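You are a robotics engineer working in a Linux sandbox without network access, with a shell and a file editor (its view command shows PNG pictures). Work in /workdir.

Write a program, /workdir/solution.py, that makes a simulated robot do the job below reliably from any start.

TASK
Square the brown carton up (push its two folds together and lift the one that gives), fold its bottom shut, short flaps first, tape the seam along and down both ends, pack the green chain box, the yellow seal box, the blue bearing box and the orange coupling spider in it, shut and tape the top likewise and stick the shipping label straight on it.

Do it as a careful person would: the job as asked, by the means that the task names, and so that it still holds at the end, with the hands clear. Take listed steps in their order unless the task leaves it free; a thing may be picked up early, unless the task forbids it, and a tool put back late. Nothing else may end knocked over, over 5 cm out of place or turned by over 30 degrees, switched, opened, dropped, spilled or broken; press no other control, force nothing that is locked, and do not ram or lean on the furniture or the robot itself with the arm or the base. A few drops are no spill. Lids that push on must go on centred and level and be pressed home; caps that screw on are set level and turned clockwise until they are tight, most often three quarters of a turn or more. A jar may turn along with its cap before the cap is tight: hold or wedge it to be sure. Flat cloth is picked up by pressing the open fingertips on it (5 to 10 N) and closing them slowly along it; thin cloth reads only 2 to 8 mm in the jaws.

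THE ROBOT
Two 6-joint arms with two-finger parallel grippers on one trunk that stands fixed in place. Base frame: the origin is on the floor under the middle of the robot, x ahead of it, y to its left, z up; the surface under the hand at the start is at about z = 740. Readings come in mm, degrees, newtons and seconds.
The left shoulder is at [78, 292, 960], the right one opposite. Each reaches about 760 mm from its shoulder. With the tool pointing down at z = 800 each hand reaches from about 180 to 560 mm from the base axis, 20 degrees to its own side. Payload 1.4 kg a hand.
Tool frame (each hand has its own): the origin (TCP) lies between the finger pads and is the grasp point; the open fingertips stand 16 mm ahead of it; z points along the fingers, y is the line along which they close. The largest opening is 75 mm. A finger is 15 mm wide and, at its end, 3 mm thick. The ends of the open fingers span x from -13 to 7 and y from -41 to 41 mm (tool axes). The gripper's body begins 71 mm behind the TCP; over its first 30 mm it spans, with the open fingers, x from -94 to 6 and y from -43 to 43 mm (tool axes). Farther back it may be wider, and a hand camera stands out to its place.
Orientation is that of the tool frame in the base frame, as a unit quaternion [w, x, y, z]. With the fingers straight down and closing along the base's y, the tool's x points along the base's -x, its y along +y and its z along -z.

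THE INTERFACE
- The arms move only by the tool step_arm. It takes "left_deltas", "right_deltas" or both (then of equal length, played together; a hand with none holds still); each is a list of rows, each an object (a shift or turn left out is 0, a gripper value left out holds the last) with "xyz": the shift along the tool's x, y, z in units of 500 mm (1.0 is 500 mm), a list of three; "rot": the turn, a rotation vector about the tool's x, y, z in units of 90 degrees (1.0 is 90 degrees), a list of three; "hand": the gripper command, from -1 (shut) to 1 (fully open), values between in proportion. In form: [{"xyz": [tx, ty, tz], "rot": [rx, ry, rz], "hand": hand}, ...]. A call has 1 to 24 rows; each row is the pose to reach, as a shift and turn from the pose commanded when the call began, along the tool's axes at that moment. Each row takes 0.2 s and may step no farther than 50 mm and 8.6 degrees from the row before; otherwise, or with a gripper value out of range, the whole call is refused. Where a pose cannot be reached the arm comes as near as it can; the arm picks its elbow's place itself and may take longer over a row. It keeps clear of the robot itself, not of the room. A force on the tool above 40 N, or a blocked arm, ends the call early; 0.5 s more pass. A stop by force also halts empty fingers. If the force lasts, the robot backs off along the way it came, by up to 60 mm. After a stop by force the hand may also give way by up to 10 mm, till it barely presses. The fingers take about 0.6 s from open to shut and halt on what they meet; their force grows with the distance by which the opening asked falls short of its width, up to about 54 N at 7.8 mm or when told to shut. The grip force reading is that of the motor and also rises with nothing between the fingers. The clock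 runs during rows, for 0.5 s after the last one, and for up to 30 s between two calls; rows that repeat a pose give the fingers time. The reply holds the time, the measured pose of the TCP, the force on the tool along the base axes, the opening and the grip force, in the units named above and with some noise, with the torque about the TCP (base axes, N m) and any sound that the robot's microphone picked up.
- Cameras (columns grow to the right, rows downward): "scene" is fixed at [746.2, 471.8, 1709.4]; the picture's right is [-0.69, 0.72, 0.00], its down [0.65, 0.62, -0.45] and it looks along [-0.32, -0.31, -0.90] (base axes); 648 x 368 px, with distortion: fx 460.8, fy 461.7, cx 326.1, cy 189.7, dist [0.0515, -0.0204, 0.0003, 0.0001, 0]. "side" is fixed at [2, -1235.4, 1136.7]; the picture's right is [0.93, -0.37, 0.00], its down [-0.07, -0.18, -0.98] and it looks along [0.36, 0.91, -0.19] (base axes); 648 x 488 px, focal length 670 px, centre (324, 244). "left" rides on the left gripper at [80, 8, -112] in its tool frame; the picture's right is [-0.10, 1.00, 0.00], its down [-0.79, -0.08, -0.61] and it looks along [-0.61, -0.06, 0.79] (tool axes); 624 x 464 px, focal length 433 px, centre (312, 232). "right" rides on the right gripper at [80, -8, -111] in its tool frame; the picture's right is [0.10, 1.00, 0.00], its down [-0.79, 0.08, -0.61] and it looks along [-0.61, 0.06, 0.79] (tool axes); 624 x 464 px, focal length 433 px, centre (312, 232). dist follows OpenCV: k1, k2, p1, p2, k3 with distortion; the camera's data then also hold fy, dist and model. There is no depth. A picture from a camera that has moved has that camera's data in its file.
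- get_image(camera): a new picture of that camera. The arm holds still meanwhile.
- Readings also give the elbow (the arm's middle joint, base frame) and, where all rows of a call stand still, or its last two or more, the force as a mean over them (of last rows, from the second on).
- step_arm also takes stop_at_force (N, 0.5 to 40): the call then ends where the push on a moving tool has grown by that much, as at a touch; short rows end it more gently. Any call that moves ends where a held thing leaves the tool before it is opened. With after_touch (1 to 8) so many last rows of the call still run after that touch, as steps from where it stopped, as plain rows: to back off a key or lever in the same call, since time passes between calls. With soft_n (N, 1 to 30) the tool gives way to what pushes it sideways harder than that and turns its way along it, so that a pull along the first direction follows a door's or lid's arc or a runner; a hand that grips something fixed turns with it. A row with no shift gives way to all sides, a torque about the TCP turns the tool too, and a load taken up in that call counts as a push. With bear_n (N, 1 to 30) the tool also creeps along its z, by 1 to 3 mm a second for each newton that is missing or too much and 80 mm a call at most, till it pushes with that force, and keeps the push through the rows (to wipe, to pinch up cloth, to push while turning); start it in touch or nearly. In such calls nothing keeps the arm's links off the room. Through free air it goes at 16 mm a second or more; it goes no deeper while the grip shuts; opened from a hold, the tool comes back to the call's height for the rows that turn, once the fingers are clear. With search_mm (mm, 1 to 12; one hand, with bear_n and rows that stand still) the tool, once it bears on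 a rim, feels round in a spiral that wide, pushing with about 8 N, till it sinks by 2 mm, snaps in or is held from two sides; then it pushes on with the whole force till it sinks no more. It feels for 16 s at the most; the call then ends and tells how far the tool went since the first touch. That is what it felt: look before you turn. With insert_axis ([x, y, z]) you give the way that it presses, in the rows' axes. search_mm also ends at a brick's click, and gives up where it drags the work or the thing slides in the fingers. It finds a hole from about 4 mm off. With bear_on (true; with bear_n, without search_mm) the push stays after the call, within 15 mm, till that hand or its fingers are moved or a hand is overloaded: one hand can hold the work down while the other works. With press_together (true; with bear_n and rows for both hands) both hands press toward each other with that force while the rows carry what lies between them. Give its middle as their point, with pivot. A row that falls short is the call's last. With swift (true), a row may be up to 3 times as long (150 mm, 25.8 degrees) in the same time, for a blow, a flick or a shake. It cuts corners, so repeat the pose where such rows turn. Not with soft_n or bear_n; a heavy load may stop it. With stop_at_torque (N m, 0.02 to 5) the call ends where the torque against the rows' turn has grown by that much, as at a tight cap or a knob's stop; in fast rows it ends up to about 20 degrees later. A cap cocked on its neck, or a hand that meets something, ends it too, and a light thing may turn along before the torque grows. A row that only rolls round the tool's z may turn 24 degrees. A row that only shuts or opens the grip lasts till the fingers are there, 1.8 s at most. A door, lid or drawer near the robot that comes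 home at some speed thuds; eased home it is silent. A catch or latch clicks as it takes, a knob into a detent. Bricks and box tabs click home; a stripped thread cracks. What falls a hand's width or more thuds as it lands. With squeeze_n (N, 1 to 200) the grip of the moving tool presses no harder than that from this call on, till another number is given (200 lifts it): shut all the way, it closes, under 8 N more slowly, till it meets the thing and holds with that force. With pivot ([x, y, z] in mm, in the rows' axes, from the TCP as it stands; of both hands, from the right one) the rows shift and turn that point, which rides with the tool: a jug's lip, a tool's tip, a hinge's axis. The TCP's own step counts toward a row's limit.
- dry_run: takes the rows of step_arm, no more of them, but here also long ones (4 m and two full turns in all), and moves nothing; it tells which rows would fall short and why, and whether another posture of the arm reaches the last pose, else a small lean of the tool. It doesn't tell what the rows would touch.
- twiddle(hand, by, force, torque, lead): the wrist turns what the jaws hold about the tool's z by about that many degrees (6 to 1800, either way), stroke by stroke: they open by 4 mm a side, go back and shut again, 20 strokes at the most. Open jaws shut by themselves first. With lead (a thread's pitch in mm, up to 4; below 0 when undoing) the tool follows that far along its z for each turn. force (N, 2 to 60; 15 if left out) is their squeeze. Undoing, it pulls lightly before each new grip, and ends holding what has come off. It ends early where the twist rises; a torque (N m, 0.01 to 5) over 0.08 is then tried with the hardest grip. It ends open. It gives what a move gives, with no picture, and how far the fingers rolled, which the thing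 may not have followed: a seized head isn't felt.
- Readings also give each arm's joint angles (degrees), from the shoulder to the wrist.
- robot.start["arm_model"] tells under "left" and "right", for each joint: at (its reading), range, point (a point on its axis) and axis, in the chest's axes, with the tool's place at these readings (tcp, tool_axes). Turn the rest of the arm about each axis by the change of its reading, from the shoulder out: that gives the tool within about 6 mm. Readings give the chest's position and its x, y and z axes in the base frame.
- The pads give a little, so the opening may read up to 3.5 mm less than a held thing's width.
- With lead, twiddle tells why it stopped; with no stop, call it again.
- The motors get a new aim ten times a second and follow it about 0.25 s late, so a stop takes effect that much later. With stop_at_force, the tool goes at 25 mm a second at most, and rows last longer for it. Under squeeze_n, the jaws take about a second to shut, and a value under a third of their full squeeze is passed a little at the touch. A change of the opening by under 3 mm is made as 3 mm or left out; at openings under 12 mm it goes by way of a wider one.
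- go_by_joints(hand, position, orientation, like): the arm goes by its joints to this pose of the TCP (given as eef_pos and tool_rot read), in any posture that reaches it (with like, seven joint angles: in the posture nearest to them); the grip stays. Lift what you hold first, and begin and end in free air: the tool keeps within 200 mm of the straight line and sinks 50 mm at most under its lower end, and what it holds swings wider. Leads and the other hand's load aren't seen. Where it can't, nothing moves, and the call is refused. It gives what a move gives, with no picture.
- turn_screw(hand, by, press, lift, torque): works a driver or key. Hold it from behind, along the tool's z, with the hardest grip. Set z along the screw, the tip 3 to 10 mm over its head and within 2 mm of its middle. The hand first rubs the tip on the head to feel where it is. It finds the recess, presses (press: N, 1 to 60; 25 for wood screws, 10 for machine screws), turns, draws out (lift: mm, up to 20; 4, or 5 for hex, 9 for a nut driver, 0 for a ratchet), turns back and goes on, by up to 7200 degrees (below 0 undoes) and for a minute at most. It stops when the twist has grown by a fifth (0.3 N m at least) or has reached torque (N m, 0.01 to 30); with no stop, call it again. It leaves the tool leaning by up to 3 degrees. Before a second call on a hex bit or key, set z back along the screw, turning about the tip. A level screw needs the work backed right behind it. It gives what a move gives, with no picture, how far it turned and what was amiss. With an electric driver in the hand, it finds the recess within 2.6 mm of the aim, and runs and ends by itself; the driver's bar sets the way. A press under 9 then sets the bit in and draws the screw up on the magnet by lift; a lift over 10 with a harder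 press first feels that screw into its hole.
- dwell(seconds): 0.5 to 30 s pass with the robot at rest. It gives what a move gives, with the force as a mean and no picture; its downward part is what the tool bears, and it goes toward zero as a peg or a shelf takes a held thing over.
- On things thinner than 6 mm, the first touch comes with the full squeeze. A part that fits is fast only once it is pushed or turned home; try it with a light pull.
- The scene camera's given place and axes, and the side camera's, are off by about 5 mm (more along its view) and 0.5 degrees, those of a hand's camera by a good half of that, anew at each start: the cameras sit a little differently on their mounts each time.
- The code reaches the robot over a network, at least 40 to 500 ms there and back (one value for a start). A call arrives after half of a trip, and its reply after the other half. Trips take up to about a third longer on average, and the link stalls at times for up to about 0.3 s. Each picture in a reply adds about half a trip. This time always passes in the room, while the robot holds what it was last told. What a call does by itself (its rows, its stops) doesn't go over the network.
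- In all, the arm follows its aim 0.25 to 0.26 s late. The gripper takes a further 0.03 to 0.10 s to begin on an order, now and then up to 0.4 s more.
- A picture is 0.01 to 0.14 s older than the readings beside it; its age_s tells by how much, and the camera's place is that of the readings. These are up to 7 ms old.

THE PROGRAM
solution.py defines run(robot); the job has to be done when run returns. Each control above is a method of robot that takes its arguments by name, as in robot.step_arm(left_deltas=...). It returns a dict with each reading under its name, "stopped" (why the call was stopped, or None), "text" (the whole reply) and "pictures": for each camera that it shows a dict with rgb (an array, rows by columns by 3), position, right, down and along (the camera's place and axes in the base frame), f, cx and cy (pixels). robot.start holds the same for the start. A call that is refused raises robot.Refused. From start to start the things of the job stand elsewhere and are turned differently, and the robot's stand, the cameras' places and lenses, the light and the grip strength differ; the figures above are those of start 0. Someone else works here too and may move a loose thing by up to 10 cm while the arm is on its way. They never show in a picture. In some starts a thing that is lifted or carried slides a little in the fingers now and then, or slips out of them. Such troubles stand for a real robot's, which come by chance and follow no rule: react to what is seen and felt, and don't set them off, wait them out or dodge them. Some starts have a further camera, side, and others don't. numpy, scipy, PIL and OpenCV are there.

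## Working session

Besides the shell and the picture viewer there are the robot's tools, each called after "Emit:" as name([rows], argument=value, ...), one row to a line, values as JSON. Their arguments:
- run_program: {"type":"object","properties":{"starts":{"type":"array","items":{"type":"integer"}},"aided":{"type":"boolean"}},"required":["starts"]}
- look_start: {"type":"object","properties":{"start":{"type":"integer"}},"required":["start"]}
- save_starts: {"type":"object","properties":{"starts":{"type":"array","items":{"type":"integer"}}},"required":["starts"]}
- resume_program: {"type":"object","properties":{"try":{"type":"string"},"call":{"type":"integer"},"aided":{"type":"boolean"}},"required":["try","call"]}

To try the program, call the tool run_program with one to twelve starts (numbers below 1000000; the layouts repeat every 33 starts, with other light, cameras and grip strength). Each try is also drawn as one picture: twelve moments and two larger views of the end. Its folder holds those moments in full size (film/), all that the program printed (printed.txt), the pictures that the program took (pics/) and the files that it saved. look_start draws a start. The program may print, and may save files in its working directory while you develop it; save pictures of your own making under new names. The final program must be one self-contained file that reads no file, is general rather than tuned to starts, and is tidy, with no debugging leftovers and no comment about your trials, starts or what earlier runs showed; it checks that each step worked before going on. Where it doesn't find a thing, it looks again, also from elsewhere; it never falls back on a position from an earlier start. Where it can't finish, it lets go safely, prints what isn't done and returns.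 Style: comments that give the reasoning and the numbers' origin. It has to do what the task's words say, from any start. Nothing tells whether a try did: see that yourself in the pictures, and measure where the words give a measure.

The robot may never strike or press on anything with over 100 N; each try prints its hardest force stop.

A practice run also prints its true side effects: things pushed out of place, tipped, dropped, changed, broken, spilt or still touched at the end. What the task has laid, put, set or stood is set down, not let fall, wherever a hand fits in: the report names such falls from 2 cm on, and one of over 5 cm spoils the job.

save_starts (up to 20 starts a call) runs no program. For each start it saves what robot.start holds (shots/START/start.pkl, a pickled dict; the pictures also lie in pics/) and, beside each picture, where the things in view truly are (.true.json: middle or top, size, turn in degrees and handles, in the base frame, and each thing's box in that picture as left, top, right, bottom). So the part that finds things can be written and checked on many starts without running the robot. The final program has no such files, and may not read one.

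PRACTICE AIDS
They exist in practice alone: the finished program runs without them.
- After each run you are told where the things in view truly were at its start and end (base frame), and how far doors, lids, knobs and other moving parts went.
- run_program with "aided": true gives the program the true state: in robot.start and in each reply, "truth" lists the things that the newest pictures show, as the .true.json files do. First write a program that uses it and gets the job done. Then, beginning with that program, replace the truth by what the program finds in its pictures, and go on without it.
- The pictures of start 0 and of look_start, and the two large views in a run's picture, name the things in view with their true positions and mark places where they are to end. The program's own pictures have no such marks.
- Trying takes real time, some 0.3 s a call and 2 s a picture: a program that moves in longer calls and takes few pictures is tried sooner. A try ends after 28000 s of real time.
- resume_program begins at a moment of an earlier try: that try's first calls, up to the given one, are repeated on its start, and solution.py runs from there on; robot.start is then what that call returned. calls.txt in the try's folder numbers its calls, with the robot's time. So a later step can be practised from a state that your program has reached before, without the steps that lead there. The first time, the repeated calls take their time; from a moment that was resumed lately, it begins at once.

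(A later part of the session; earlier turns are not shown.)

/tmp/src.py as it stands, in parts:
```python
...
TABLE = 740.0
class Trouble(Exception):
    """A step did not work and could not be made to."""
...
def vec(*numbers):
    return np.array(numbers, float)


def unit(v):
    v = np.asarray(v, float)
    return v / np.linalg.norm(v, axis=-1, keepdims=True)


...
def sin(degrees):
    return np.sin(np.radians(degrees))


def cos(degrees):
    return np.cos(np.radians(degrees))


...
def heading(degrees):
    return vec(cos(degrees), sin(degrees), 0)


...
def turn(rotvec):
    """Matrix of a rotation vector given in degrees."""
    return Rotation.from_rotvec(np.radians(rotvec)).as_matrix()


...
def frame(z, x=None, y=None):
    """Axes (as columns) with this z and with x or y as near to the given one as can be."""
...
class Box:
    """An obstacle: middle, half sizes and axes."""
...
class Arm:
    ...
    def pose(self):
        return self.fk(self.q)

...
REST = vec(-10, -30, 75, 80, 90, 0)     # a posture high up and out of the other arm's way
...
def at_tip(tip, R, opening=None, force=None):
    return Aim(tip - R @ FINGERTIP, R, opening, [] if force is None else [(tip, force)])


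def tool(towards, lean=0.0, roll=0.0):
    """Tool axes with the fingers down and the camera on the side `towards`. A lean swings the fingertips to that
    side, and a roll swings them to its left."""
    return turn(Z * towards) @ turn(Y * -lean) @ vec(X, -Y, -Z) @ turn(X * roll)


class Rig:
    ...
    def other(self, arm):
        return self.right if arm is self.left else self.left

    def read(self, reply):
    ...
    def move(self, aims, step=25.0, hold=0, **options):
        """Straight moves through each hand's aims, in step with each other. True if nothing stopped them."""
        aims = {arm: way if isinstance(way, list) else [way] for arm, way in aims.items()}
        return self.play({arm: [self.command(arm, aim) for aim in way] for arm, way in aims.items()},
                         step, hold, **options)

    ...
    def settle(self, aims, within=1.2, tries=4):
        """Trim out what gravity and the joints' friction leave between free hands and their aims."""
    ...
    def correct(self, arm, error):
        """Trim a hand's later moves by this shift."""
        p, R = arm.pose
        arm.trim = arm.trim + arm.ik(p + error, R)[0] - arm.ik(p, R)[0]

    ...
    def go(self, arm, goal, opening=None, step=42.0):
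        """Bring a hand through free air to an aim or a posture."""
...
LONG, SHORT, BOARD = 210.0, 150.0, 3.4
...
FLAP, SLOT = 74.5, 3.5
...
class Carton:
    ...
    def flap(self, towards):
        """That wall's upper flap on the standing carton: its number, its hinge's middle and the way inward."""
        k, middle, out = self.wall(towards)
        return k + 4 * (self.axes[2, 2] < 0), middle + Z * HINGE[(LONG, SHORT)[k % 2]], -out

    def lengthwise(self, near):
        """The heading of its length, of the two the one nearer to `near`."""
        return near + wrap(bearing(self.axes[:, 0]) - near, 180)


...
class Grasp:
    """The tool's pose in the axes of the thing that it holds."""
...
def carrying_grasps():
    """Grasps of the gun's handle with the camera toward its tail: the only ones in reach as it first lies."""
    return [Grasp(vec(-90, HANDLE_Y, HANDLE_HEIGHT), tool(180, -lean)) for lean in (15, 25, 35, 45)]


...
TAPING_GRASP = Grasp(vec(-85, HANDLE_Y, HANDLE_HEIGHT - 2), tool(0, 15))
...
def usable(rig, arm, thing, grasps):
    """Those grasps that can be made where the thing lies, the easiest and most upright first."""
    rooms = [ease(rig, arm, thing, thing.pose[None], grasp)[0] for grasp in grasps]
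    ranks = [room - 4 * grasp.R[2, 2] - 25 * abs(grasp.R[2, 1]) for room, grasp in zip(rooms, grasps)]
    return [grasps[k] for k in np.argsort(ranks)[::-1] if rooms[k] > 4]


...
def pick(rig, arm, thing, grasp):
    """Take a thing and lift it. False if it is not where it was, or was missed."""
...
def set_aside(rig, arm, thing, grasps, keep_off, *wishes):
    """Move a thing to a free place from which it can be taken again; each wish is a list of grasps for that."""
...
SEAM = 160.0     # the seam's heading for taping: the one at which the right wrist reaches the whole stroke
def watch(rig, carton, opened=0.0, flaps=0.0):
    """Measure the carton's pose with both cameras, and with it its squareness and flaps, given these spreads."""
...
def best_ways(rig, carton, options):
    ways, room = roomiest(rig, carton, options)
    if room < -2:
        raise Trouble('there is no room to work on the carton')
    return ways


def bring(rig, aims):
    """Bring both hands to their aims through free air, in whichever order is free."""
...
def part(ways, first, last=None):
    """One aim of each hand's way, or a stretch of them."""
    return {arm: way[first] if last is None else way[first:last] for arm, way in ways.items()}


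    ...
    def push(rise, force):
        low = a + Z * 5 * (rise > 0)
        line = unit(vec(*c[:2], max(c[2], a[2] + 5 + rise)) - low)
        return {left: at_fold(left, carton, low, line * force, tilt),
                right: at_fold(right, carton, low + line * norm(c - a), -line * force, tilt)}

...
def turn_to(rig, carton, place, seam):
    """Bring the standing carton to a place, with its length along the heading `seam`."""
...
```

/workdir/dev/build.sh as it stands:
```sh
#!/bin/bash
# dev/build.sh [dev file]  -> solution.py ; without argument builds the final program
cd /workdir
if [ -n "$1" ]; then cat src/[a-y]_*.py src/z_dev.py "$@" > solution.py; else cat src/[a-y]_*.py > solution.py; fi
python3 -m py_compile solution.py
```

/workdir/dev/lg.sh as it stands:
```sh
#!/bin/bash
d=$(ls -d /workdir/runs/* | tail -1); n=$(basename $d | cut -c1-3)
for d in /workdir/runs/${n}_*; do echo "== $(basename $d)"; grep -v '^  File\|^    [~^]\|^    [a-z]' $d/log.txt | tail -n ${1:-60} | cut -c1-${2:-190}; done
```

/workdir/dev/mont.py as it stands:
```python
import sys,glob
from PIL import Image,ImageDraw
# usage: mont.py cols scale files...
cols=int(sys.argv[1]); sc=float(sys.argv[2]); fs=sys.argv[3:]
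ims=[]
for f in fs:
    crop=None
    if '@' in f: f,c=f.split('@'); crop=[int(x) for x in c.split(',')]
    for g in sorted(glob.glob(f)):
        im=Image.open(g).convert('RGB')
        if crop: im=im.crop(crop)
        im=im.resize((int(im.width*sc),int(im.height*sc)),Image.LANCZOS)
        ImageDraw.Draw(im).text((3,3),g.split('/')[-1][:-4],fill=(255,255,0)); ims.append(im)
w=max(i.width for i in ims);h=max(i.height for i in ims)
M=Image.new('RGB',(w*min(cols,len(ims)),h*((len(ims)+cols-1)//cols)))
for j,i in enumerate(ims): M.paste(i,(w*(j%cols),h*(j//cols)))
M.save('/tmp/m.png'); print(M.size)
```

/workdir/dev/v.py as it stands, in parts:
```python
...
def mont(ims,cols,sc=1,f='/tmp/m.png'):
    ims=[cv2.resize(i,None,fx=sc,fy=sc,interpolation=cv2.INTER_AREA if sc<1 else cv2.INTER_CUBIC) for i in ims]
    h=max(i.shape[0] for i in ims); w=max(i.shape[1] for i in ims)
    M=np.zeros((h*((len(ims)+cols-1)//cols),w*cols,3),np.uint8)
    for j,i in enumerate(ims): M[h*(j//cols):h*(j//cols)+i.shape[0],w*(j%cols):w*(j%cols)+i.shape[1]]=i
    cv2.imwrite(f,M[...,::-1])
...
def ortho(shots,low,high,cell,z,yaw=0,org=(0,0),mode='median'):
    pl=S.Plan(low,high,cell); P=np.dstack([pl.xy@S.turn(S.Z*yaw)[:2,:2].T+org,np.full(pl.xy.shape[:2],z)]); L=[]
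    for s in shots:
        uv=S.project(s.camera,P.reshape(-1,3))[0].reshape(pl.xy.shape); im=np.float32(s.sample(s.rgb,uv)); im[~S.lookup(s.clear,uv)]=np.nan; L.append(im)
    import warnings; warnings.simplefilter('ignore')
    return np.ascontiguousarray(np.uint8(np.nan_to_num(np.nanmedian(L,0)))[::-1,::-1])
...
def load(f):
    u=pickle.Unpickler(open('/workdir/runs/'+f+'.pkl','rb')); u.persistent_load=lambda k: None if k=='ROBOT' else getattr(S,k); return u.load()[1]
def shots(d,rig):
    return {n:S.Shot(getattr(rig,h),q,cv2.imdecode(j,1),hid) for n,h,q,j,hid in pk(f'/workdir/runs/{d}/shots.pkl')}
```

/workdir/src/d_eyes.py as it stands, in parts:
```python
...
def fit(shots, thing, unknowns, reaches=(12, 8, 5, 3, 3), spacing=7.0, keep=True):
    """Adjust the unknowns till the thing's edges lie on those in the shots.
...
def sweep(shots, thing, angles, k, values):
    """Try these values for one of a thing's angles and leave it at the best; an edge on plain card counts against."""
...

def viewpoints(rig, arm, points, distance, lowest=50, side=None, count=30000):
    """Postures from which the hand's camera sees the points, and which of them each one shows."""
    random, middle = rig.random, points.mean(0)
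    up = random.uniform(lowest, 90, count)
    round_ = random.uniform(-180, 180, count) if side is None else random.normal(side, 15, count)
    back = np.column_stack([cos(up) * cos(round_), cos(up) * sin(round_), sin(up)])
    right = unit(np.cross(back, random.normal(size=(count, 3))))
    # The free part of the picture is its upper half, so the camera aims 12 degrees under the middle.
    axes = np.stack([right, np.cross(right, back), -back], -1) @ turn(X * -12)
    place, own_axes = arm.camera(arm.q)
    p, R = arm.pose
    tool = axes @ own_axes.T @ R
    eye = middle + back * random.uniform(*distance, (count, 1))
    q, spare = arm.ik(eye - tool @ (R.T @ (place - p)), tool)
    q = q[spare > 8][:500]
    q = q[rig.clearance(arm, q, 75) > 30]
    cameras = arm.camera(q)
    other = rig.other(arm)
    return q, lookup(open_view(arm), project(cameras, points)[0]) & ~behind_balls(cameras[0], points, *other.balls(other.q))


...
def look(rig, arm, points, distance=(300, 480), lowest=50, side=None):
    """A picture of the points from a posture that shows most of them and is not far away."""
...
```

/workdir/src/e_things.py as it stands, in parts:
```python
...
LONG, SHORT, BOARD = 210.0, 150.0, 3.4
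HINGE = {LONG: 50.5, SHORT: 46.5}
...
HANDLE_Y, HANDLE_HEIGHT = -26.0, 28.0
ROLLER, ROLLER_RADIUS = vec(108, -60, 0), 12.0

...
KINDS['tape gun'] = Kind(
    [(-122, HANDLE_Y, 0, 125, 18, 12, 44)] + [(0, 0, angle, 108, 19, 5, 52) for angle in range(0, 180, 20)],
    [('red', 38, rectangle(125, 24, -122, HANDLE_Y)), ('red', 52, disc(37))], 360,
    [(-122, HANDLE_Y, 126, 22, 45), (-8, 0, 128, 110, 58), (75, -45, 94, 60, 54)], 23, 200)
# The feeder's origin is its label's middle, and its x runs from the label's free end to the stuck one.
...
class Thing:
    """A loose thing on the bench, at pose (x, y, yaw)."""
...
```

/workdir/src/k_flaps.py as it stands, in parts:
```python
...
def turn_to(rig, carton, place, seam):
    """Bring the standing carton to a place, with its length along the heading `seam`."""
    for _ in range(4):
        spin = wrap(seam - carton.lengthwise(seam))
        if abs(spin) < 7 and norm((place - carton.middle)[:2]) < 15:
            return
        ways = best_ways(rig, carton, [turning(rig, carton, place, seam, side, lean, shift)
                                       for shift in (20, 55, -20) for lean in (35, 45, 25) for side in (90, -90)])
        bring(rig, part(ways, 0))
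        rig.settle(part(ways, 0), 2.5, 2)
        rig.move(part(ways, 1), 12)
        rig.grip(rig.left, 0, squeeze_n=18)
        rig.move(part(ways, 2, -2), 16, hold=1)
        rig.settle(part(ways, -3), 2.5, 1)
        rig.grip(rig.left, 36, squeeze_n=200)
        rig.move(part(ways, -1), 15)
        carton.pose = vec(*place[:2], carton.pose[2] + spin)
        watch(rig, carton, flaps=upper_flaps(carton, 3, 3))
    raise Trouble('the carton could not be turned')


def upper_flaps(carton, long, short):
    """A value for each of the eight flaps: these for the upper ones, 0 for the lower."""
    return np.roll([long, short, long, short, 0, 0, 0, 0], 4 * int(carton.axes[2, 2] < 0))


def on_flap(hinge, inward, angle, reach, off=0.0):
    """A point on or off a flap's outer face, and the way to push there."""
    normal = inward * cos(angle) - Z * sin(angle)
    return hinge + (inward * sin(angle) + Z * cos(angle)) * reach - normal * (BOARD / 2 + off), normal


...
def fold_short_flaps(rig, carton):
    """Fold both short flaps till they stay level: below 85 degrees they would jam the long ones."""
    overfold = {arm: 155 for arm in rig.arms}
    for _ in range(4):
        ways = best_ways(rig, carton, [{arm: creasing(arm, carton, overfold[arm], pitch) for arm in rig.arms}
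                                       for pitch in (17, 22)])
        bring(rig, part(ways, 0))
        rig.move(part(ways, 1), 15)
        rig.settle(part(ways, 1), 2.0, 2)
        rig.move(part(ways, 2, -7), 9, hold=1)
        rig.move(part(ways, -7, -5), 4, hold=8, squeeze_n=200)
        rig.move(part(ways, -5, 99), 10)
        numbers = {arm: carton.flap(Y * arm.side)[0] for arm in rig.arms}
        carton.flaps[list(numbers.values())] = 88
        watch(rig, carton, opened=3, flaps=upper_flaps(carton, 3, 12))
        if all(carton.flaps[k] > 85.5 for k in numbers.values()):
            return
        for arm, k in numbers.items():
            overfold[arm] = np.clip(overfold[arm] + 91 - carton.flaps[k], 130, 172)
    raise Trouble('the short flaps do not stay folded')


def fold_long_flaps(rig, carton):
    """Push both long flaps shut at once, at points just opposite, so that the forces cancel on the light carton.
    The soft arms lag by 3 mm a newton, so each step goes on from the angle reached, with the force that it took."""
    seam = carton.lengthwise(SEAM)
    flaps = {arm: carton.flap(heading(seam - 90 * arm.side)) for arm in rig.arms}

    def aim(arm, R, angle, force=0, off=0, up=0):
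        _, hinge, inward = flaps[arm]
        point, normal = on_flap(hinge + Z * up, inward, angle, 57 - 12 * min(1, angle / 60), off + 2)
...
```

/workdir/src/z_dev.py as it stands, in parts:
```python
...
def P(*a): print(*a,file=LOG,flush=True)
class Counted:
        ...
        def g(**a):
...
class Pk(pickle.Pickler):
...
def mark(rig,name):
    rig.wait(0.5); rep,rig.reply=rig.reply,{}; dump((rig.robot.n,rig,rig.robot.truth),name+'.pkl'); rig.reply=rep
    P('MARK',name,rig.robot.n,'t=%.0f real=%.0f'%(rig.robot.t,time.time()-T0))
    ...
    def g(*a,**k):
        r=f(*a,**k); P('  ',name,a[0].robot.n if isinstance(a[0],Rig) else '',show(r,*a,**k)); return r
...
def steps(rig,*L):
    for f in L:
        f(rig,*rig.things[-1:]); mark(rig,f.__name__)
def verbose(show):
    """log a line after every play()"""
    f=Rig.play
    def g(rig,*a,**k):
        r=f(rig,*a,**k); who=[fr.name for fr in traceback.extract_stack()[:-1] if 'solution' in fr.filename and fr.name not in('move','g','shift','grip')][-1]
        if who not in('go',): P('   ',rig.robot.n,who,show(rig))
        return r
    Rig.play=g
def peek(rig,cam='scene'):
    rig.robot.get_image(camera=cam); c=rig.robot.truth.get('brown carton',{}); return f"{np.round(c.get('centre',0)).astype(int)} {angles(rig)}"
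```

View /tmp/m.png

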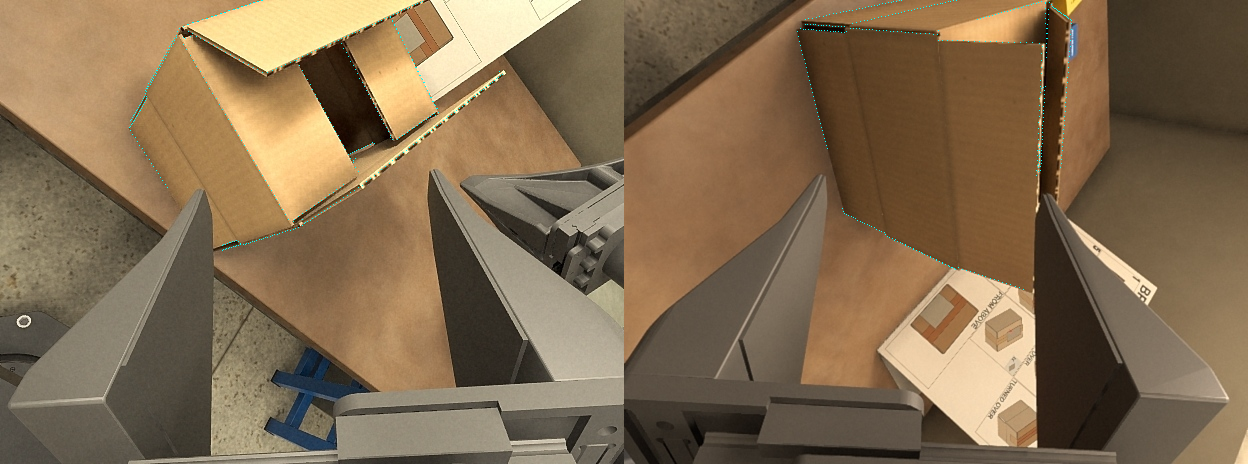

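```bash
cd /workdir && python3 - <<'E'
s=open('src/k_flaps.py').read()
a=s.index('def fold_long_flaps(')
s=s[:a]+'''def fold_long_flap(rig, carton, arm):
    """Push a long flap shut while the other hand backs the light carton at the wall just opposite. The flap takes
    up to 9 N, and the tip slides on it unless the push is square to it. So the hand goes in small steps, each from
    the angle reached and with the force that it took."""
    seam, back = carton.lengthwise(SEAM), rig.other(arm)
    _, hinge, inward = carton.flap(heading(seam - 90 * arm.side))

    def aims(tools, angle, force=0, off=0, up=0, slid=0):
        point, normal = on_flap(hinge + Z * up + inward * slid, inward, angle, np.interp(angle, (30, 80), (58, 48)), off + 2)
        wall = hinge + inward * (SHORT + 1.5 * BOARD + 2 + off + slid) + Z * (up - 16)
        return {arm: at_tip(point, tools[arm], 0, normal * force),
                back: at_tip(wall, tools[back], 0, -inward * force * max(0.15, cos(angle)))}

    def ways(pitch, roll):
        tools = {hand: tool(seam, -pitch, roll * hand.side) for hand in rig.arms}
        stages = [aims(tools, 0, 0, 30, 30), aims(tools, 0, 0, 14)] + [aims(tools, angle, 7) for angle in (0, 45, 90)]
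        return {hand: [stage[hand] for stage in stages] for hand in rig.arms}

    way = best_ways(rig, carton, [ways(pitch, roll) for pitch in (30, 40, 20) for roll in (42, 36, 50)])
    tools = {hand: way[hand][0].R for hand in rig.arms}
    bring(rig, part(way, 0))
    rig.move(part(way, 1), 12)
    rig.settle(part(way, 1), 2.0, 2)
    angle, force, slid = 0, 2.0, 0
    for _ in range(32):
        goal = min(90, angle + np.interp(angle, (25, 50), (6, 12)))
        rig.move(aims(tools, goal, force, slid=slid), 6)
        slid = (back.tip - hinge) @ inward - (SHORT + 1.5 * BOARD + 2)
        inside, high = (arm.tip - hinge) @ inward - slid, (arm.tip - hinge)[2]
        angle = math.degrees(math.atan2(inside, high)) + 3
        if angle > 84 or not 25 < math.hypot(inside, high) < FLAP + 4:
            break
        force = np.clip(force + 0.25 * (goal - angle), 2, 13)
    if angle > 84:
        rig.move(aims(tools, 92, 9, slid=slid), 6, hold=8)
    stages = [aims(tools, angle * 0.75, 2, slid=slid), aims(tools, angle * 0.5, 0, 8, slid=slid),
              aims(tools, angle * 0.4, 0, 40, 25)]
    rig.move({hand: [stage[hand] for stage in stages] for hand in rig.arms}, 10)
    carton.pose[:2] += inward[:2] * slid


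def fold_long_flaps(rig, carton):
    """Crease both long flaps. They spring back to about 52 degrees, from where one hand can shut both."""
    for attempt in range(4):
        flaps = {arm: carton.flap(heading(SEAM - 90 * arm.side))[0] for arm in rig.arms}
        left = [arm for arm, k in flaps.items() if carton.flaps[k] < 43]
        if not left:
            return
        for arm in left:
            fold_long_flap(rig, carton, arm)
            carton.flaps[flaps[arm]] = 52
        watch(rig, carton, opened=3, flaps=upper_flaps(carton, 12, 0))
    raise Trouble('the long flaps do not fold')
'''
s=s.replace("for attempt in range(4):\n        flaps","for _ in range(5):\n        flaps")
s=s.replace("overfold = {arm: 155 for","overfold = {arm: 157 for").replace("carton.flaps[k] > 85.5","carton.flaps[k] > 84.5")
s=s.replace("watch(rig, carton, flaps=upper_flaps(carton, 3, 3))","watch(rig, carton, opened=3, flaps=upper_flaps(carton, 3, 0))")
open('src/k_flaps.py','w').write(s)
E
cat > dev/s4.py <<'E'
FROM='044_start17/turn1'
def main(rig):
    verbose(lambda rig:f'{rig.left.tip} {rig.right.tip} {peek(rig)}')
    steps(rig,fold_long_flaps)
E
dev/build.sh dev/s4.py
```

```text
(no output)
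```

Emit:
resume_program(try="044_start17", call=247, aided=true)

```text
start 17: the program ran to its end; ended at 516 s after 79 calls; force stops 0; side effects: none; picture: runs/045_start17/film.png
truly, at the start (base frame, mm): brown carton middle [461.0, 97.0, 742.0], turned -66.0 degrees; green chain box middle [470.0, 394.0, 752.0], turned 174.0 degrees; brown carton inside top [421.0, 79.0, 818.0], turned -66.0 degrees; yellow seal box middle [598.0, 308.0, 755.0], turned -13.0 degrees; blue bearing box middle [627.0, 459.0, 750.0], turned -10.0 degrees; orange coupling spider middle [653.0, 94.0, 749.0], turned -169.0 degrees; shipping label middle [478.0, -413.0, 815.0], turned -58.0 degrees; brown carton back bottom flap middle [442.0, -76.0, 751.0], turned to 0.0 degrees (shut 90.0, open 0.0); brown carton front bottom flap middle [380.0, 61.0, 742.0], turned to 0.0 degrees (shut 90.0, open 0.0); brown carton left bottom flap middle [371.0, 90.0, 748.0], turned to 0.0 degrees (shut 90.0, open 0.0); brown carton right bottom flap middle [458.0, -102.0, 744.0], turned to -0.0 degrees (shut 90.0, open 0.0); brown carton back wall middle [523.0, -39.0, 751.0], turned to 178.0 degrees (shut 90.0, open 0.0); brown carton left wall middle [449.0, 125.0, 748.0], turned to 2.0 degrees (shut 90.0, open 0.0); red tape gun middle [506.0, -234.0, 769.0], turned -2.0 degrees; brown carton back top flap middle [604.0, -2.0, 751.0], turned to 0.0 degrees (shut 90.0, open 0.0); brown carton left top flap middle [526.0, 160.0, 748.0], turned to 0.0 degrees (shut 90.0, open 0.0)
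truly, at the end (base frame, mm): brown carton middle [429.0, -18.0, 866.0], turned -22.0 degrees; green chain box middle [469.0, 421.0, 752.0], turned 136.0 degrees; brown carton inside top [458.0, 53.0, 911.0], turned -22.0 degrees; yellow seal box middle [542.0, 488.0, 755.0], turned 91.0 degrees; blue bearing box middle [627.0, 459.0, 750.0], turned -10.0 degrees; orange coupling spider middle [471.0, 506.0, 749.0], turned 121.0 degrees; shipping label middle [478.0, -413.0, 815.0], turned -58.0 degrees; brown carton front bottom flap middle [440.0, 9.0, 942.0], turned to 50.2 degrees (shut 90.0, open 0.0); brown carton right bottom flap middle [524.0, 27.0, 914.0], turned to 88.1 degrees (shut 90.0, open 0.0); brown carton left bottom flap middle [396.0, 77.0, 914.0], turned to 88.2 degrees (shut 90.0, open 0.0); brown carton back bottom flap middle [479.0, 96.0, 942.0], turned to 49.8 degrees (shut 90.0, open 0.0); brown carton left wall middle [361.0, 92.0, 866.0], turned to 88.4 degrees (shut 90.0, open 0.0); brown carton right wall middle [559.0, 12.0, 866.0], turned to 88.4 degrees (shut 90.0, open 0.0); brown carton front top flap middle [429.0, -19.0, 778.0], turned to -1.0 degrees (shut 90.0, open 0.0); brown carton back wall middle [490.0, 123.0, 866.0], turned to 91.6 degrees (shut 90.0, open 0.0); brown carton right top flap middle [559.0, 12.0, 782.0], turned to -0.0 degrees (shut 90.0, open 0.0)
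truly, parts that move: brown carton back bottom flap turns from 90 (shut) to 0 (open) degrees: 0 at the start, 0 to 90.3 on the way, 49.8 at the end; brown carton front bottom flap turns from 90 (shut) to 0 (open) degrees: 0 at the start, -0.2 to 90.3 on the way, 50.2 at the end; brown carton left bottom flap turns from 90 (shut) to 0 (open) degrees: 0 at the start, 0 to 155.1 on the way, 88.2 at the end; brown carton right bottom flap turns from 90 (shut) to 0 (open) degrees: -0 at the start, -0 to 155.1 on the way, 88.1 at the end; brown carton back wall turns from 90 (shut) to 0 (open) degrees: 178 at the start, 88.4 to 178 on the way, 91.6 at the end; brown carton left wall turns from 90 (shut) to 0 (open) degrees: 2 at the start, 2 to 91.6 on the way, 88.4 at the end; brown carton back top flap turns from 90 (shut) to 0 (open) degrees: 0 at the start, 0 to 8.5 on the way, 1.6 at the end; brown carton left top flap turns from 90 (shut) to 0 (open) degrees: 0 at the start, 0 to 0 on the way, 0 at the end
```

```bash
cd /workdir && dev/lg.sh 70 170 | sed 's/fold_long_flap//; s/lbf=.. //; s/rbf=..//'
```

```text
== 045_start17
    250  [468.4 110.2 973.3] [403.9 -67.6 900.7] [423 -47 866] lw=87 
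    252  [459.4  90.6 975.1] [409.4 -52.5 901.2] [423 -47 866] bbf=3 lw=88 
    254  [459.4  86.8 971.9] [410.4 -52.1 899.8] [423 -47 866] bbf=6 lw=88 
    256  [459.2  84.  971.1] [410.2 -52.5 899.5] [423 -47 866] bbf=9 lw=88 
    258  [457.8  81.  971.2] [410.3 -53.  899.8] [423 -48 866] bbf=10 lw=88 
    260  [457.8  78.7 967.9] [410.6 -53.3 899.8] [423 -48 866] bbf=14 lw=88 
    262  [457.2  76.3 966.6] [410.2 -52.5 900.3] [423 -48 866] bbf=16 lw=88 
    264  [455.9  73.6 965.1] [410.6 -52.7 900.6] [423 -48 866] bbf=19 lw=88 
    266  [455.6  71.2 961.1] [410.  -52.9 899.5] [423 -48 866] bbf=23 lw=88 
    268  [453.7  66.7 957.5] [410.5 -52.7 900.2] [423 -48 866] bbf=31 lw=88 
    270  [451.5  60.9 952.4] [409.9 -52.6 900.1] [423 -48 866] bbf=41 lw=88 
    272  [449.   54.9 943.8] [410.4 -52.7 900.3] [423 -48 866] bbf=55 lw=88 
    274  [448.5  51.2 934.7] [410.5 -53.3 900.2] [423 -47 866] bbf=69 lw=88 
    276  [447.9  49.8 925.1] [410.6 -52.4 900.7] [423 -46 866] bbf=81 lw=88 
    278  [447.6  51.4 917. ] [410.2 -52.  900.9] [423 -46 866] bbf=90 lw=88 
    280  [446.8  50.7 915.8] [410.2 -51.9 900.6] [423 -46 866] bbf=90 lw=88 
    282  [ 462.7   95.1 1012.6] [398.4 -92.2 924.7] [423 -46 866] bbf=50 lw=88 
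    286  [468.5 112.3 901. ] [403.3 -64.9 975.1] [423 -46 866] bbf=50 lw=88 
    288 settle [468.4 112.3 900.2] [404.5 -66.3 971.9] [423 -46 866] bbf=50 lw=88 
    290 settle [468.4 112.3 900.2] [406.  -64.7 973.4] [423 -46 866] bbf=50 lw=88 
    292  [462.9  98.6 900.4] [412.2 -43.3 973.6] [425 -42 867] bbf=50 fbf=4 lw=88 
    294  [463.6  99.6 898.3] [414.4 -38.3 971.4] [426 -41 868] bbf=50 fbf=8 lw=88 
    296  [464.1 101.5 897.9] [415.8 -33.9 969.3] [426 -39 870] bbf=50 fbf=10 lw=88 
    298  [465.1 103.2 898.4] [416.8 -30.3 966.7] [427 -38 873] bbf=50 fbf=11 lw=88 
    300  [465.4 104.7 898.3] [418.1 -27.3 965.2] [427 -36 873] bbf=50 fbf=13 lw=88 
    302  [467.4 107.1 898.5] [420.  -24.3 963.8] [429 -33 873] bbf=50 fbf=14 lw=88 
    304  [468.3 109.  899. ] [420.7 -19.7 963.4] [429 -31 873] bbf=50 fbf=17 lw=88 
    306  [469.  110.5 898.3] [421.2 -15.4 960.2] [429 -29 874] bbf=50 btf=3 fbf=20 lw=88 
    308  [470.  112.7 898.5] [421.4 -14.5 952. ] [429 -26 872] bbf=50 btf=6 fbf=23 lw=88 
    310  [471.1 114.9 898.1] [421.6 -10.1 947.2] [428 -22 868] bbf=50 btf=8 fbf=28 lw=88 
    312  [471.4 117.1 897.4] [424.   -2.9 941.9] [429 -20 866] bbf=50 btf=8 fbf=41 lw=88 
    314  [472.3 118.  897.5] [426.9   5.  931.5] [429 -20 866] bbf=50 btf=8 fbf=65 lw=88 
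    316  [472.1 120.  898. ] [429.7  10.1 919.1] [430 -19 866] bbf=50 fbf=88 lw=88 
    318  [472.9 121.3 899. ] [432.5  15.7 914.4] [430 -18 866] bbf=50 btf=3 fbf=90 ftf=-3 lw=88 
    320  [477.4 137.8 921. ] [ 412.3  -48.6 1010.9] [429 -18 866] bbf=50 fbf=50 ftf=-3 lw=88 
   watch 325 0.84 [447.5  46.4  67. ] op[88.6] [48 84 51 84  0  0  0  0] | bbf=50 fbf=50 lw=88 
MARK s 326 t=516 real=177
```

```bash
cd /workdir && python3 - <<'E'
s=open('src/k_flaps.py').read()
s=s.replace("wall = hinge + inward * (SHORT + 1.5 * BOARD + 2 + off + slid) + Z * (up - 16)","wall = hinge + inward * (SHORT + 1.5 * BOARD + 2 + off + slid * (off > 0)) + Z * (up - 16)")
open('src/k_flaps.py','w').write(s)
E
ls runs/045_start17/*.pkl; ls runs/030_start1/pics | grep png | tr '\n' ' '; echo; ls runs/032_start1/pics | grep png| tr '\n' ' '; cat dev/e12.py | cut -c1-220
```

```text
runs/045_start17/fold_long_flaps.pkl
runs/045_start17/shots.pkl
372_scene.png 373_side.png 378_scene.png 379_side.png 380_left.png 383_scene.png 384_side.png 385_left.png 390_scene.png 391_side.png 392_left.png 397_scene.png 398_side.png 399_left.png 402_scene.png 403_side.png 404_left.png 407_scene.png 408_side.png 409_left.png 
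415_scene.png 416_side.png 423_left.png 426_left.png 429_left.png 432_left.png 435_left.png 438_left.png 442_left.png FROM='029_start1/press'
def main(robot,b):
    c,R=rep(b,'start'); ex=unit(R[:,0]*[1,1,0]); d=-ex; top=c+Z*54.5+X*8
    G=gunframe(d,10); cams=('scene','side','left')
    gservo(b,top-d*119-Z*5,G,d*2.5,step=5)
    gservo(b,top-d*117+Z*14,G,d*1.5); grep(b,'edge',cams)
    gservo(b,top-d*98+Z*12,G,-Z*1,n=1); gservo(b,top-d*90+Z*12,G,-Z*4,n=1); grep(b,'top',cams)
    gservo(b,top-d*50+Z*12,G,-Z*5)
    gservo(b,top-d*10+Z*12,G,-Z*5); grep(b,'top3',cams); mark(b,'mid')
    p,R=b.pose('left'); b.move(left=(p,R),step=8); b.move(left=(p+V(0,40,30),R)); b.move(left=(p+V(0,170,40),R)); grep(b,'released',cams)
    gservo(b,top+d*40+Z*12,G,-Z*5); grep(b,'top4',cams)
    gservo(b,top+d*90+Z*12,G,-Z*5); grep(b,'top5',cams); mark(b,'end')
```

```bash
cd /workdir/runs && python3 ../dev/mont.py 3 0.68 030_start1/pics/{379_side,392_left,399_left,409_left}.png 032_start1/pics/{423_left,429_left,435_left,438_left,442_left}.png; grep -n "def gservo" -A14 ../dev/*.py | cut -c1-230 | head -40
```

```text
(1320, 993)
../dev/e11.py:2:def gservo(b,ro,G,F=V(0,0,0),n=2,step=8):
../dev/e11.py-3-    for k in range(n):
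../dev/e11.py-4-        cor=b.st.get('cor',V(0,0,0))
../dev/e11.py-5-        b.move(right=gunff(b,ro+cor,G,F,3.6),step=step)
../dev/e11.py-6-        if b.last['right_grip_width']<10: raise RuntimeError('gun lost')
../dev/e11.py-7-        e=ro-gunnow(b)[0]
../dev/e11.py-8-        if F.any(): u=unit(F); e=e-u*(e@u)
../dev/e11.py-9-        b.st['cor']=cor+np.clip(e*0.6,-8,8)
../dev/e11.py-10-def main(robot,b):
../dev/e11.py-11-    c,R=rep(b,'start'); ex=unit(R[:,0]*[1,1,0]); d=-ex; top=c+Z*54.5+X*6
../dev/e11.py-12-    G=gunframe(d,10); cams=('scene','side','left')
../dev/e11.py-13-    gservo(b,top-d*128-Z*45,G,n=2,step=5); grep(b,'low',cams)
../dev/e11.py-14-    gservo(b,top-d*120.5-Z*45,G,d*1.5); grep(b,'touch',cams)
../dev/e11.py-15-    gservo(b,top-d*120.5-Z*45,G,d*4); grep(b,'press',cams); mark(b,'press')
../dev/e11.py-16-    gservo(b,top-d*120.5-Z*25,G,d*4); grep(b,'up20',cams)
--
../dev/lib2.py:77:def gservo(b,ro,G,F=V(0,0,0),n=2,step=8):
../dev/lib2.py-78-    for k in range(n):
../dev/lib2.py-79-        cor=b.st.get('cor',V(0,0,0))
../dev/lib2.py-80-        b.move(right=gunff(b,ro+cor,G,F,3.6),step=step)
../dev/lib2.py-81-        if b.last['right_grip_width']<10: raise RuntimeError('gun lost')
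../dev/lib2.py-82-        e=ro-gunnow(b)[0]
../dev/lib2.py-83-        if F.any(): u=unit(F); e=e-u*(e@u)
../dev/lib2.py-84-        b.st['cor']=cor+np.clip(e*0.5,-6,6)
../dev/lib2.py-85-
../dev/lib2.py-86-def lookat(b,h,cam,tg,row=100):
../dev/lib2.py-87-    best=b.lookpose(h,cam,tg,row)
../dev/lib2.py-88-    if best is None: b.P('no look'); return
../dev/lib2.py-89-    goto(b,h,best[1],best[2],75)
```

View /tmp/m.png

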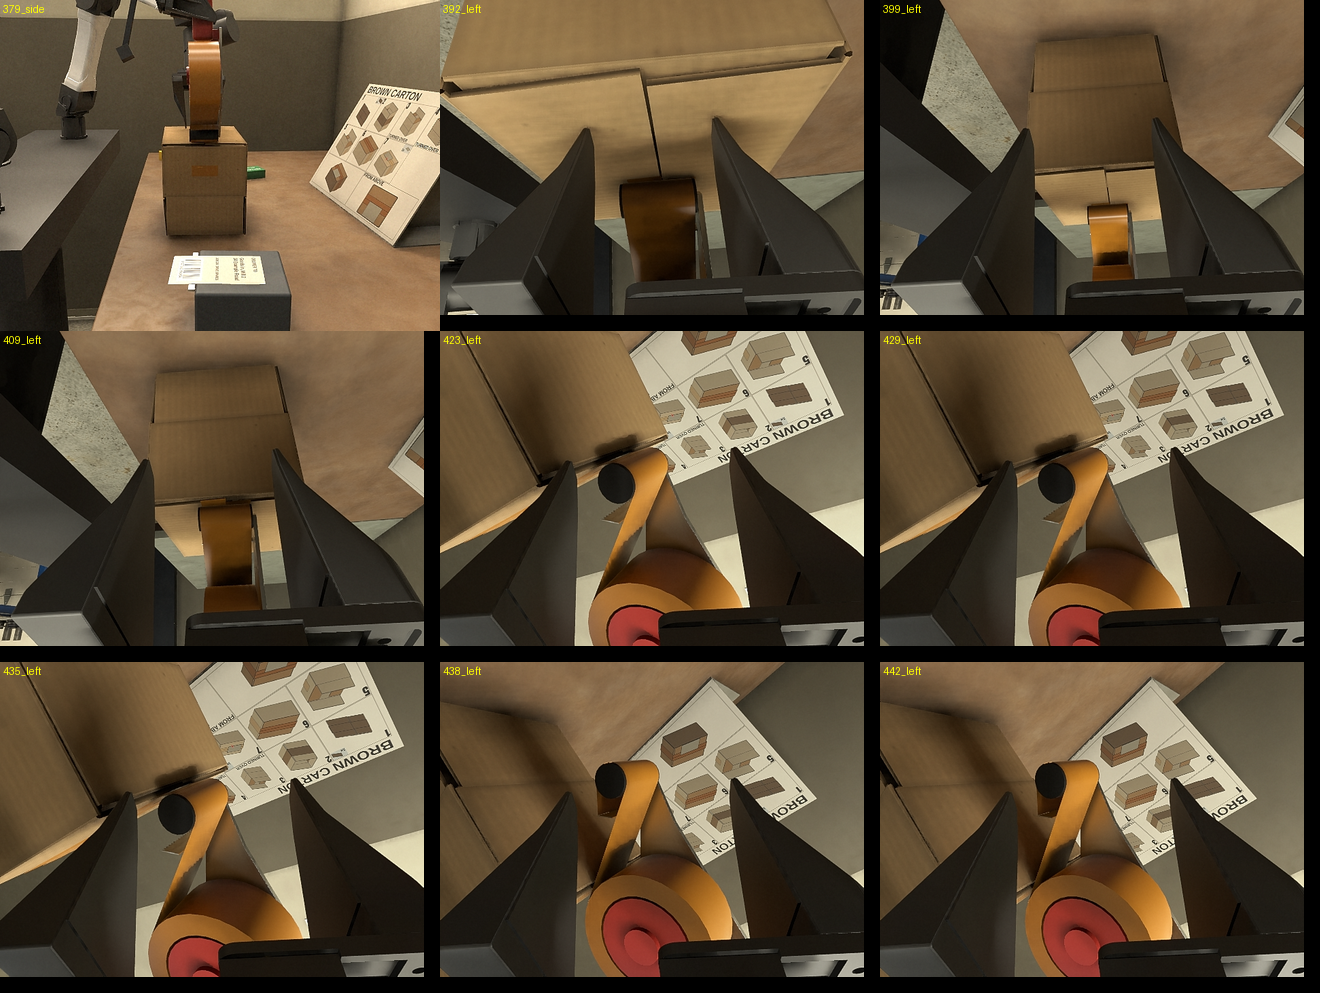

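```bash
cd /workdir/dev && cat > t8.py <<'E'
from v import *
rig=load('036_start17/slide_flat'); sh=shots('036_start17',rig); g=rig.things[0]; print(g.pose)
import re
ims=[]
for st,mk in (('036_start17','slide_flat'),):
  log=open(f'/workdir/runs/{st}/log.txt').read()
  for m in re.finditer(r'sight (\d+) tape g True (\S+) \[([^\]]*)\]',log):
    n=int(m.group(1)); pose=np.array(m.group(3).split(),float); print(n,pose,m.group(2))
    s=sh.get(n)
    if s is None: continue
    for z in (742,795):
        im=ortho([s],(-200,-100),(140,70),0.6,z,pose[2],pose[:2]); im=np.ascontiguousarray(np.rot90(im,-1))
        for x in range(-200,140,20):
            for y in range(-100,70,20): cv2.circle(im,(int((x+200)/0.6),int((70-y)/0.6)),1,(0,255,255) if x or y else (0,0,255),-1)
        ims.append(im)
mont(ims[:6],2)
E
python3 t8.py
```

```text
[ 640. -420.  -70.]
57 [ 525.1 -232.9   -3.2] 0.73
```

View /tmp/m.png

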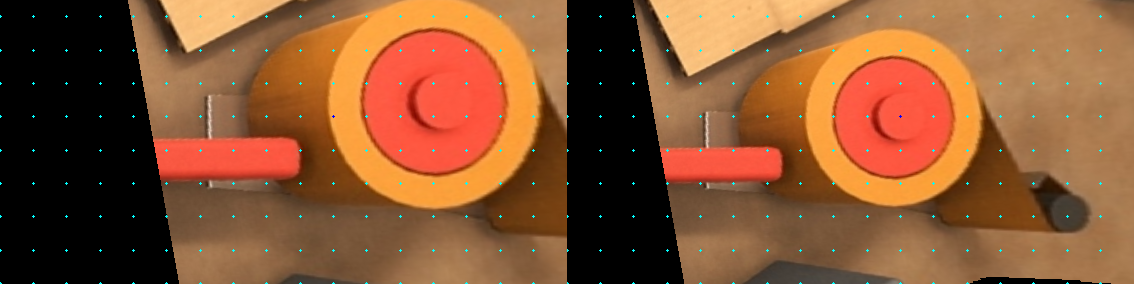

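```bash
cd /workdir && python3 - <<'E'
s=open('src/d_eyes.py').read()
s=s.replace("def viewpoints(rig, arm, points, distance, lowest=50, side=None, count=30000):","def viewpoints(rig, arm, points, distance, lowest=50, side=None, count=30000):")
s=s.replace("up = random.uniform(lowest, 90, count)","up = random.uniform(lowest, min(90, lowest + 50), count)")
open('src/d_eyes.py','w').write(s)
s=open('src/e_things.py').read()
s=s.replace("ROLLER, ROLLER_RADIUS = vec(108, -60, 0), 12.0","ROLLER, ROLLER_RADIUS, GUN_WEIGHT = vec(108, -60, 29), 12.0, 4.1")
s=s.replace("""for angle in range(0, 180, 20)],
    [('red'""","""for angle in range(0, 180, 20)]
    + [(*ROLLER[:2], angle, 23, 7.6, 5, 53) for angle in range(0, 180, 36)],
    [('red'""")
open('src/e_things.py','w').write(s)
E
grep -n "ROLLER\|lowest\|look(" src/[fg]_*.py | cut -c1-170
cat > src/l_tape.py <<'E'


# -------------------------------------------------------------------- taping

class InHand:
    """The gun as it sits in a hand: `slip` holds how far the grasp is shifted and turned, in the gun's axes."""

    def __init__(self, arm, planned):
        self.arm, self.planned, self.slip = arm, planned, np.zeros(6)

    @property
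    def grasp(self):
        return Grasp(self.planned.p + self.slip[:3], turn(self.slip[3:]) @ self.planned.R)

    def point(self, local):
        (p, R), grasp = self.arm.pose, self.grasp
        return p + R @ grasp.R.T @ (local - grasp.p)

    def blocks(self):
        axes = self.arm.pose[1] @ self.grasp.R.T
        return [(self.point(middle - Z * TABLE), axes @ own, half) for middle, own, half in Thing('tape gun').blocks()]

    def measure(self, rig, sides):
        """Look at it with the other hand's camera; False if it is not made out."""
        points = vec(*(self.point(vec(x, y, 29)) for x, y in ((108, -60), (100, -40), (55, -30), (0, -55), (0, 55), (-60, -26))))
        shots = [look(rig, rig.other(self.arm), points, (290, 400), 5, side) for side in sides]
        for shot in shots:
            shot.hiding = [part[:-len(self.arm.load)] for part in shot.hiding]
        for k, span in ((4, 30), (0, 24), (4, 30)):
            sweep(shots, self, self.slip, k, np.arange(-span, span + 1, 2.0))
        return fit(shots, self, [(self.slip, vec(6, 3, 6, 4, 5, 2))], (12, 8, 5, 3, 3), 5.0) > 0.45


def take_gun(rig, gun):
    keep_off = [Box(rig.bench.spot, (190, 230, 100))]
    for _ in range(4):
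        if not usable(rig, rig.right, gun, [TAPING_GRASP]):
            set_aside(rig, rig.right, gun, carrying_grasps(), keep_off, [TAPING_GRASP])
        if pick(rig, rig.right, gun, TAPING_GRASP):
            return InHand(rig.right, TAPING_GRASP)
    raise Trouble('the tape gun could not be picked up')


class Stroke:
    """The gun's way over the carton. Places are those of the roller's axis: `u` along the seam from its middle,
    `z` above the carton's top. The gun leans toward where it goes."""

    END = LONG / 2 + BOARD + ROLLER_RADIUS

    def __init__(self, rig, carton):
        self.rig, self.carton, self.held = rig, carton, None
        self.seam = carton.lengthwise(SEAM)
        self.along, self.top = heading(self.seam), carton.middle + Z * (HINGE[LONG] + BOARD)

    def aim(self, u, z, lean, push=0, press=0):
        axes = frame(np.cross(Z, self.along), x=-Z * cos(lean) - self.along * sin(lean))
        roller = self.top + self.along * u + Z * z
        aim = self.held.grasp.aim(roller - axes @ ROLLER, axes)
        aim.pushes = [(roller, self.along * push - Z * press), (roller - axes @ (ROLLER + (20, 10, -29)), Z * GUN_WEIGHT)]
        return aim

    def roll(self, *stages, step=6):
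        """Go through the stages, then trim out the roller's error across its push."""
        arm = self.rig.right
        if not self.rig.move({arm: [self.aim(*stage) for stage in stages]}, step, hold=1):
            raise Trouble('the tape gun was stopped')
        roller, force = self.aim(*stages[-1]).pushes[0]
        error = roller - self.held.point(ROLLER)
        if force.any():
            error -= unit(force) * (error @ unit(force))
        self.rig.correct(arm, 0.7 * error)

    def hold(self, u, aside, options, opening):
        """Press the flaps down with the left hand, at a point of the top."""
        point = self.top + self.along * u + heading(self.seam - 90) * aside + Z * 2
        ways = best_ways(self.rig, self.carton, [
            {self.rig.left: [at_tip(point + Z * up, tool(self.seam, -pitch, roll), opening, -Z * force)
                             for up, force in ((rise, 0), (rise / 2, 0), (0, 14))]} for pitch, roll, rise in options])
        way = ways[self.rig.left]
        self.rig.go(self.rig.left, way[0])
        self.rig.settle(part(ways, 0), 2.5, 2)
        self.rig.move(part(ways, 1, 3), 8, hold=2)
        return way

    def let_go(self, way):
        self.rig.move({self.rig.left: way[1::-1]}, 10)
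E
cat > dev/s7.py <<'E'
FROM='045_start17/fold_long_flaps'
def main(rig):
    carton=rig.things[-1]; gun=rig.things[0]
    turn_to(rig,carton,rig.bench.spot,SEAM) if 0 else 0
    rig.go(rig.left,REST,75)
    s=Stroke(rig,carton); s.held=take_gun(rig,gun); E=s.END
    rig.go(rig.right,s.aim(-E-40,50,12))
    ok=s.held.measure(rig,(s.seam-20,s.seam-70)); P('held',ok,SHARE[0],s.held.slip)
    rig.held=s.held.slip; mark(rig,'gun')
    def show(k,cams=('scene',)):
        r=s.held.point(ROLLER)-s.top; P(k,rig.robot.n,np.round([r@s.along,r@heading(s.seam-90),r[2]]),'L',np.round(rig.left.tip),peek(rig),rig.heard)
    way=s.hold(80,0,[(p,0,80) for p in (35,45,25)],58); show('held')
    s.roll((-E-25,-50,12),step=12); show('low'); s.roll((-E-12,-50,12)); show('near'); s.roll((-E,-50,12,4)); show('on')
    s.roll((-E,-25,12,4),step=4); show('up'); s.roll((-E,0,12,4),(-E+3.5,9,12,2.5,1.5),(-E+12,14,12,0.5,2),(-E+25,12,13,0,4),step=3); show('corner')
    s.roll((-55,12,15,0,5)); show('top'); s.roll((-10,12,15,0,5)); show('mid'); mark(rig,'mid')
E
dev/build.sh dev/s7.py
```

```text
src/f_survey.py:13:    shots = [look(rig, arm, patch(vec(x, y * arm.side, TABLE), (160, 190)), (400, 520), 45)
src/f_survey.py:163:        elif sight(rig, thing, look(rig, arm, thing.points(), distance, 60)):
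src/g_handle.py:100:    return look(rig, arm, thing.points(), (240, 360), 60)
```

Emit:
resume_program(try="045_start17", call=326, aided=true)

```text
start 17: the program ran to its end; ended at 578 s after 34 calls; force stops 0; side effects: sp carton back bottom is still touched; sp carton front bottom is still touched; sp gun is still touched; picture: runs/046_start17/film.png
truly, at the start (base frame, mm): brown carton middle [461.0, 97.0, 742.0], turned -66.0 degrees; green chain box middle [470.0, 394.0, 752.0], turned 174.0 degrees; brown carton inside top [421.0, 79.0, 818.0], turned -66.0 degrees; yellow seal box middle [598.0, 308.0, 755.0], turned -13.0 degrees; blue bearing box middle [627.0, 459.0, 750.0], turned -10.0 degrees; orange coupling spider middle [653.0, 94.0, 749.0], turned -169.0 degrees; shipping label middle [478.0, -413.0, 815.0], turned -58.0 degrees; brown carton back bottom flap middle [442.0, -76.0, 751.0], turned to 0.0 degrees (shut 90.0, open 0.0); brown carton front bottom flap middle [380.0, 61.0, 742.0], turned to 0.0 degrees (shut 90.0, open 0.0); brown carton left bottom flap middle [371.0, 90.0, 748.0], turned to 0.0 degrees (shut 90.0, open 0.0); brown carton right bottom flap middle [458.0, -102.0, 744.0], turned to -0.0 degrees (shut 90.0, open 0.0); brown carton back wall middle [523.0, -39.0, 751.0], turned to 178.0 degrees (shut 90.0, open 0.0); brown carton left wall middle [449.0, 125.0, 748.0], turned to 2.0 degrees (shut 90.0, open 0.0); red tape gun middle [506.0, -234.0, 769.0], turned -2.0 degrees; brown carton back top flap middle [604.0, -2.0, 751.0], turned to 0.0 degrees (shut 90.0, open 0.0); brown carton left top flap middle [526.0, 160.0, 748.0], turned to 0.0 degrees (shut 90.0, open 0.0)
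truly, at the end (base frame, mm): brown carton middle [429.0, -20.0, 866.0], turned -22.0 degrees; green chain box middle [469.0, 421.0, 752.0], turned 136.0 degrees; brown carton inside top [457.0, 52.0, 911.0], turned -22.0 degrees; yellow seal box middle [542.0, 488.0, 755.0], turned 91.0 degrees; blue bearing box middle [627.0, 459.0, 750.0], turned -10.0 degrees; orange coupling spider middle [471.0, 506.0, 749.0], turned 121.0 degrees; shipping label middle [478.0, -413.0, 815.0], turned -58.0 degrees; brown carton left bottom flap middle [395.0, 76.0, 913.0], turned to 90.0 degrees (shut 90.0, open 0.0); brown carton left wall middle [360.0, 91.0, 866.0], turned to 88.3 degrees (shut 90.0, open 0.0); red tape gun middle [486.0, 56.0, 1080.0], turned -23.0 degrees; brown carton front bottom flap middle [443.0, 16.0, 917.0], turned to 90.3 degrees (shut 90.0, open 0.0); brown carton back bottom flap middle [476.0, 86.0, 917.0], turned to 90.3 degrees (shut 90.0, open 0.0); brown carton back wall middle [490.0, 121.0, 866.0], turned to 91.7 degrees (shut 90.0, open 0.0); brown carton left top flap middle [360.0, 91.0, 782.0], turned to 0.0 degrees (shut 90.0, open 0.0); brown carton right bottom flap middle [523.0, 26.0, 913.0], turned to 90.0 degrees (shut 90.0, open 0.0); brown carton back top flap middle [490.0, 121.0, 778.0], turned to 0.4 degrees (shut 90.0, open 0.0)
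truly, parts that move: brown carton back bottom flap turns from 90 (shut) to 0 (open) degrees: 0 at the start, 0 to 90.3 on the way, 90.3 at the end; brown carton front bottom flap turns from 90 (shut) to 0 (open) degrees: 0 at the start, 0 to 90.3 on the way, 90.3 at the end; brown carton left bottom flap turns from 90 (shut) to 0 (open) degrees: 0 at the start, 0 to 90 on the way, 90 at the end; brown carton right bottom flap turns from 90 (shut) to 0 (open) degrees: -0 at the start, -0 to 90 on the way, 90 at the end; brown carton back wall turns from 90 (shut) to 0 (open) degrees: 178 at the start, 91.5 to 178 on the way, 91.7 at the end; brown carton left wall turns from 90 (shut) to 0 (open) degrees: 2 at the start, 2 to 88.5 on the way, 88.3 at the end; brown carton back top flap turns from 90 (shut) to 0 (open) degrees: 0 at the start, 0 to 8.5 on the way, 0.4 at the end; brown carton left top flap turns from 90 (shut) to 0 (open) degrees: 0 at the start, 0 to 0 on the way, 0 at the end
```

```bash
cd /workdir && dev/lg.sh 70 170
```

```text
== 046_start17
   sight 329 tape g True 0.71 [ 634.5 -431.2  -70.4] ([631, -393, 769], -70.0)
   pick 336 tape g True g22
held True 0.5916666666666667 [-8.4 -1.9 -7.2  0.4  2.2 -0.3]
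MARK gun 342 t=551 real=112
held 344 [-164.  -15.   44.] L [366.  83. 915.] [429 -19 866] bbf=90 fbf=90 lbf=90 lw=88 rbf=90 []
low 346 [-144.   -0.  -49.] L [366.  82. 914.] [429 -19 866] bbf=90 fbf=90 lbf=90 lw=88 rbf=90 []
near 348 [-133.   -1.  -49.] L [366.  82. 914.] [429 -19 866] bbf=90 fbf=90 lbf=90 lw=88 rbf=90 []
 ! 350 main/roll/move  {'heard': 'rip'}
on 350 [-121.    1.  -50.] L [366.  82. 914.] [429 -20 866] bbf=90 fbf=90 lbf=90 lw=88 rbf=90 ['rip']
 ! 352 main/roll/move  {'heard': 'rip'}
up 352 [-121.    1.  -26.] L [366.  82. 914.] [429 -20 866] bbf=90 fbf=90 lbf=90 lw=88 rbf=90 ['rip', 'rip']
corner 354 [-88.  -8.   1.] L [366.  82. 914.] [429 -20 866] bbf=90 fbf=90 lbf=90 lw=88 rbf=90 ['rip', 'rip']
 ! 356 main/roll/move  {'heard': 'snap, rip'}
top 356 [-53.  -1.   1.] L [366.  82. 914.] [429 -20 866] bbf=90 fbf=90 lbf=90 lw=88 rbf=90 ['rip', 'rip', 'snap, rip']
 ! 358 main/roll/move  {'heard': 'rip'}
mid 358 [-12.  -1.   2.] L [366.  82. 914.] [429 -20 866] bbf=90 fbf=90 lbf=90 lw=88 rbf=90 ['rip', 'rip', 'snap, rip', 'rip']
MARK mid 360 t=578 real=163
```

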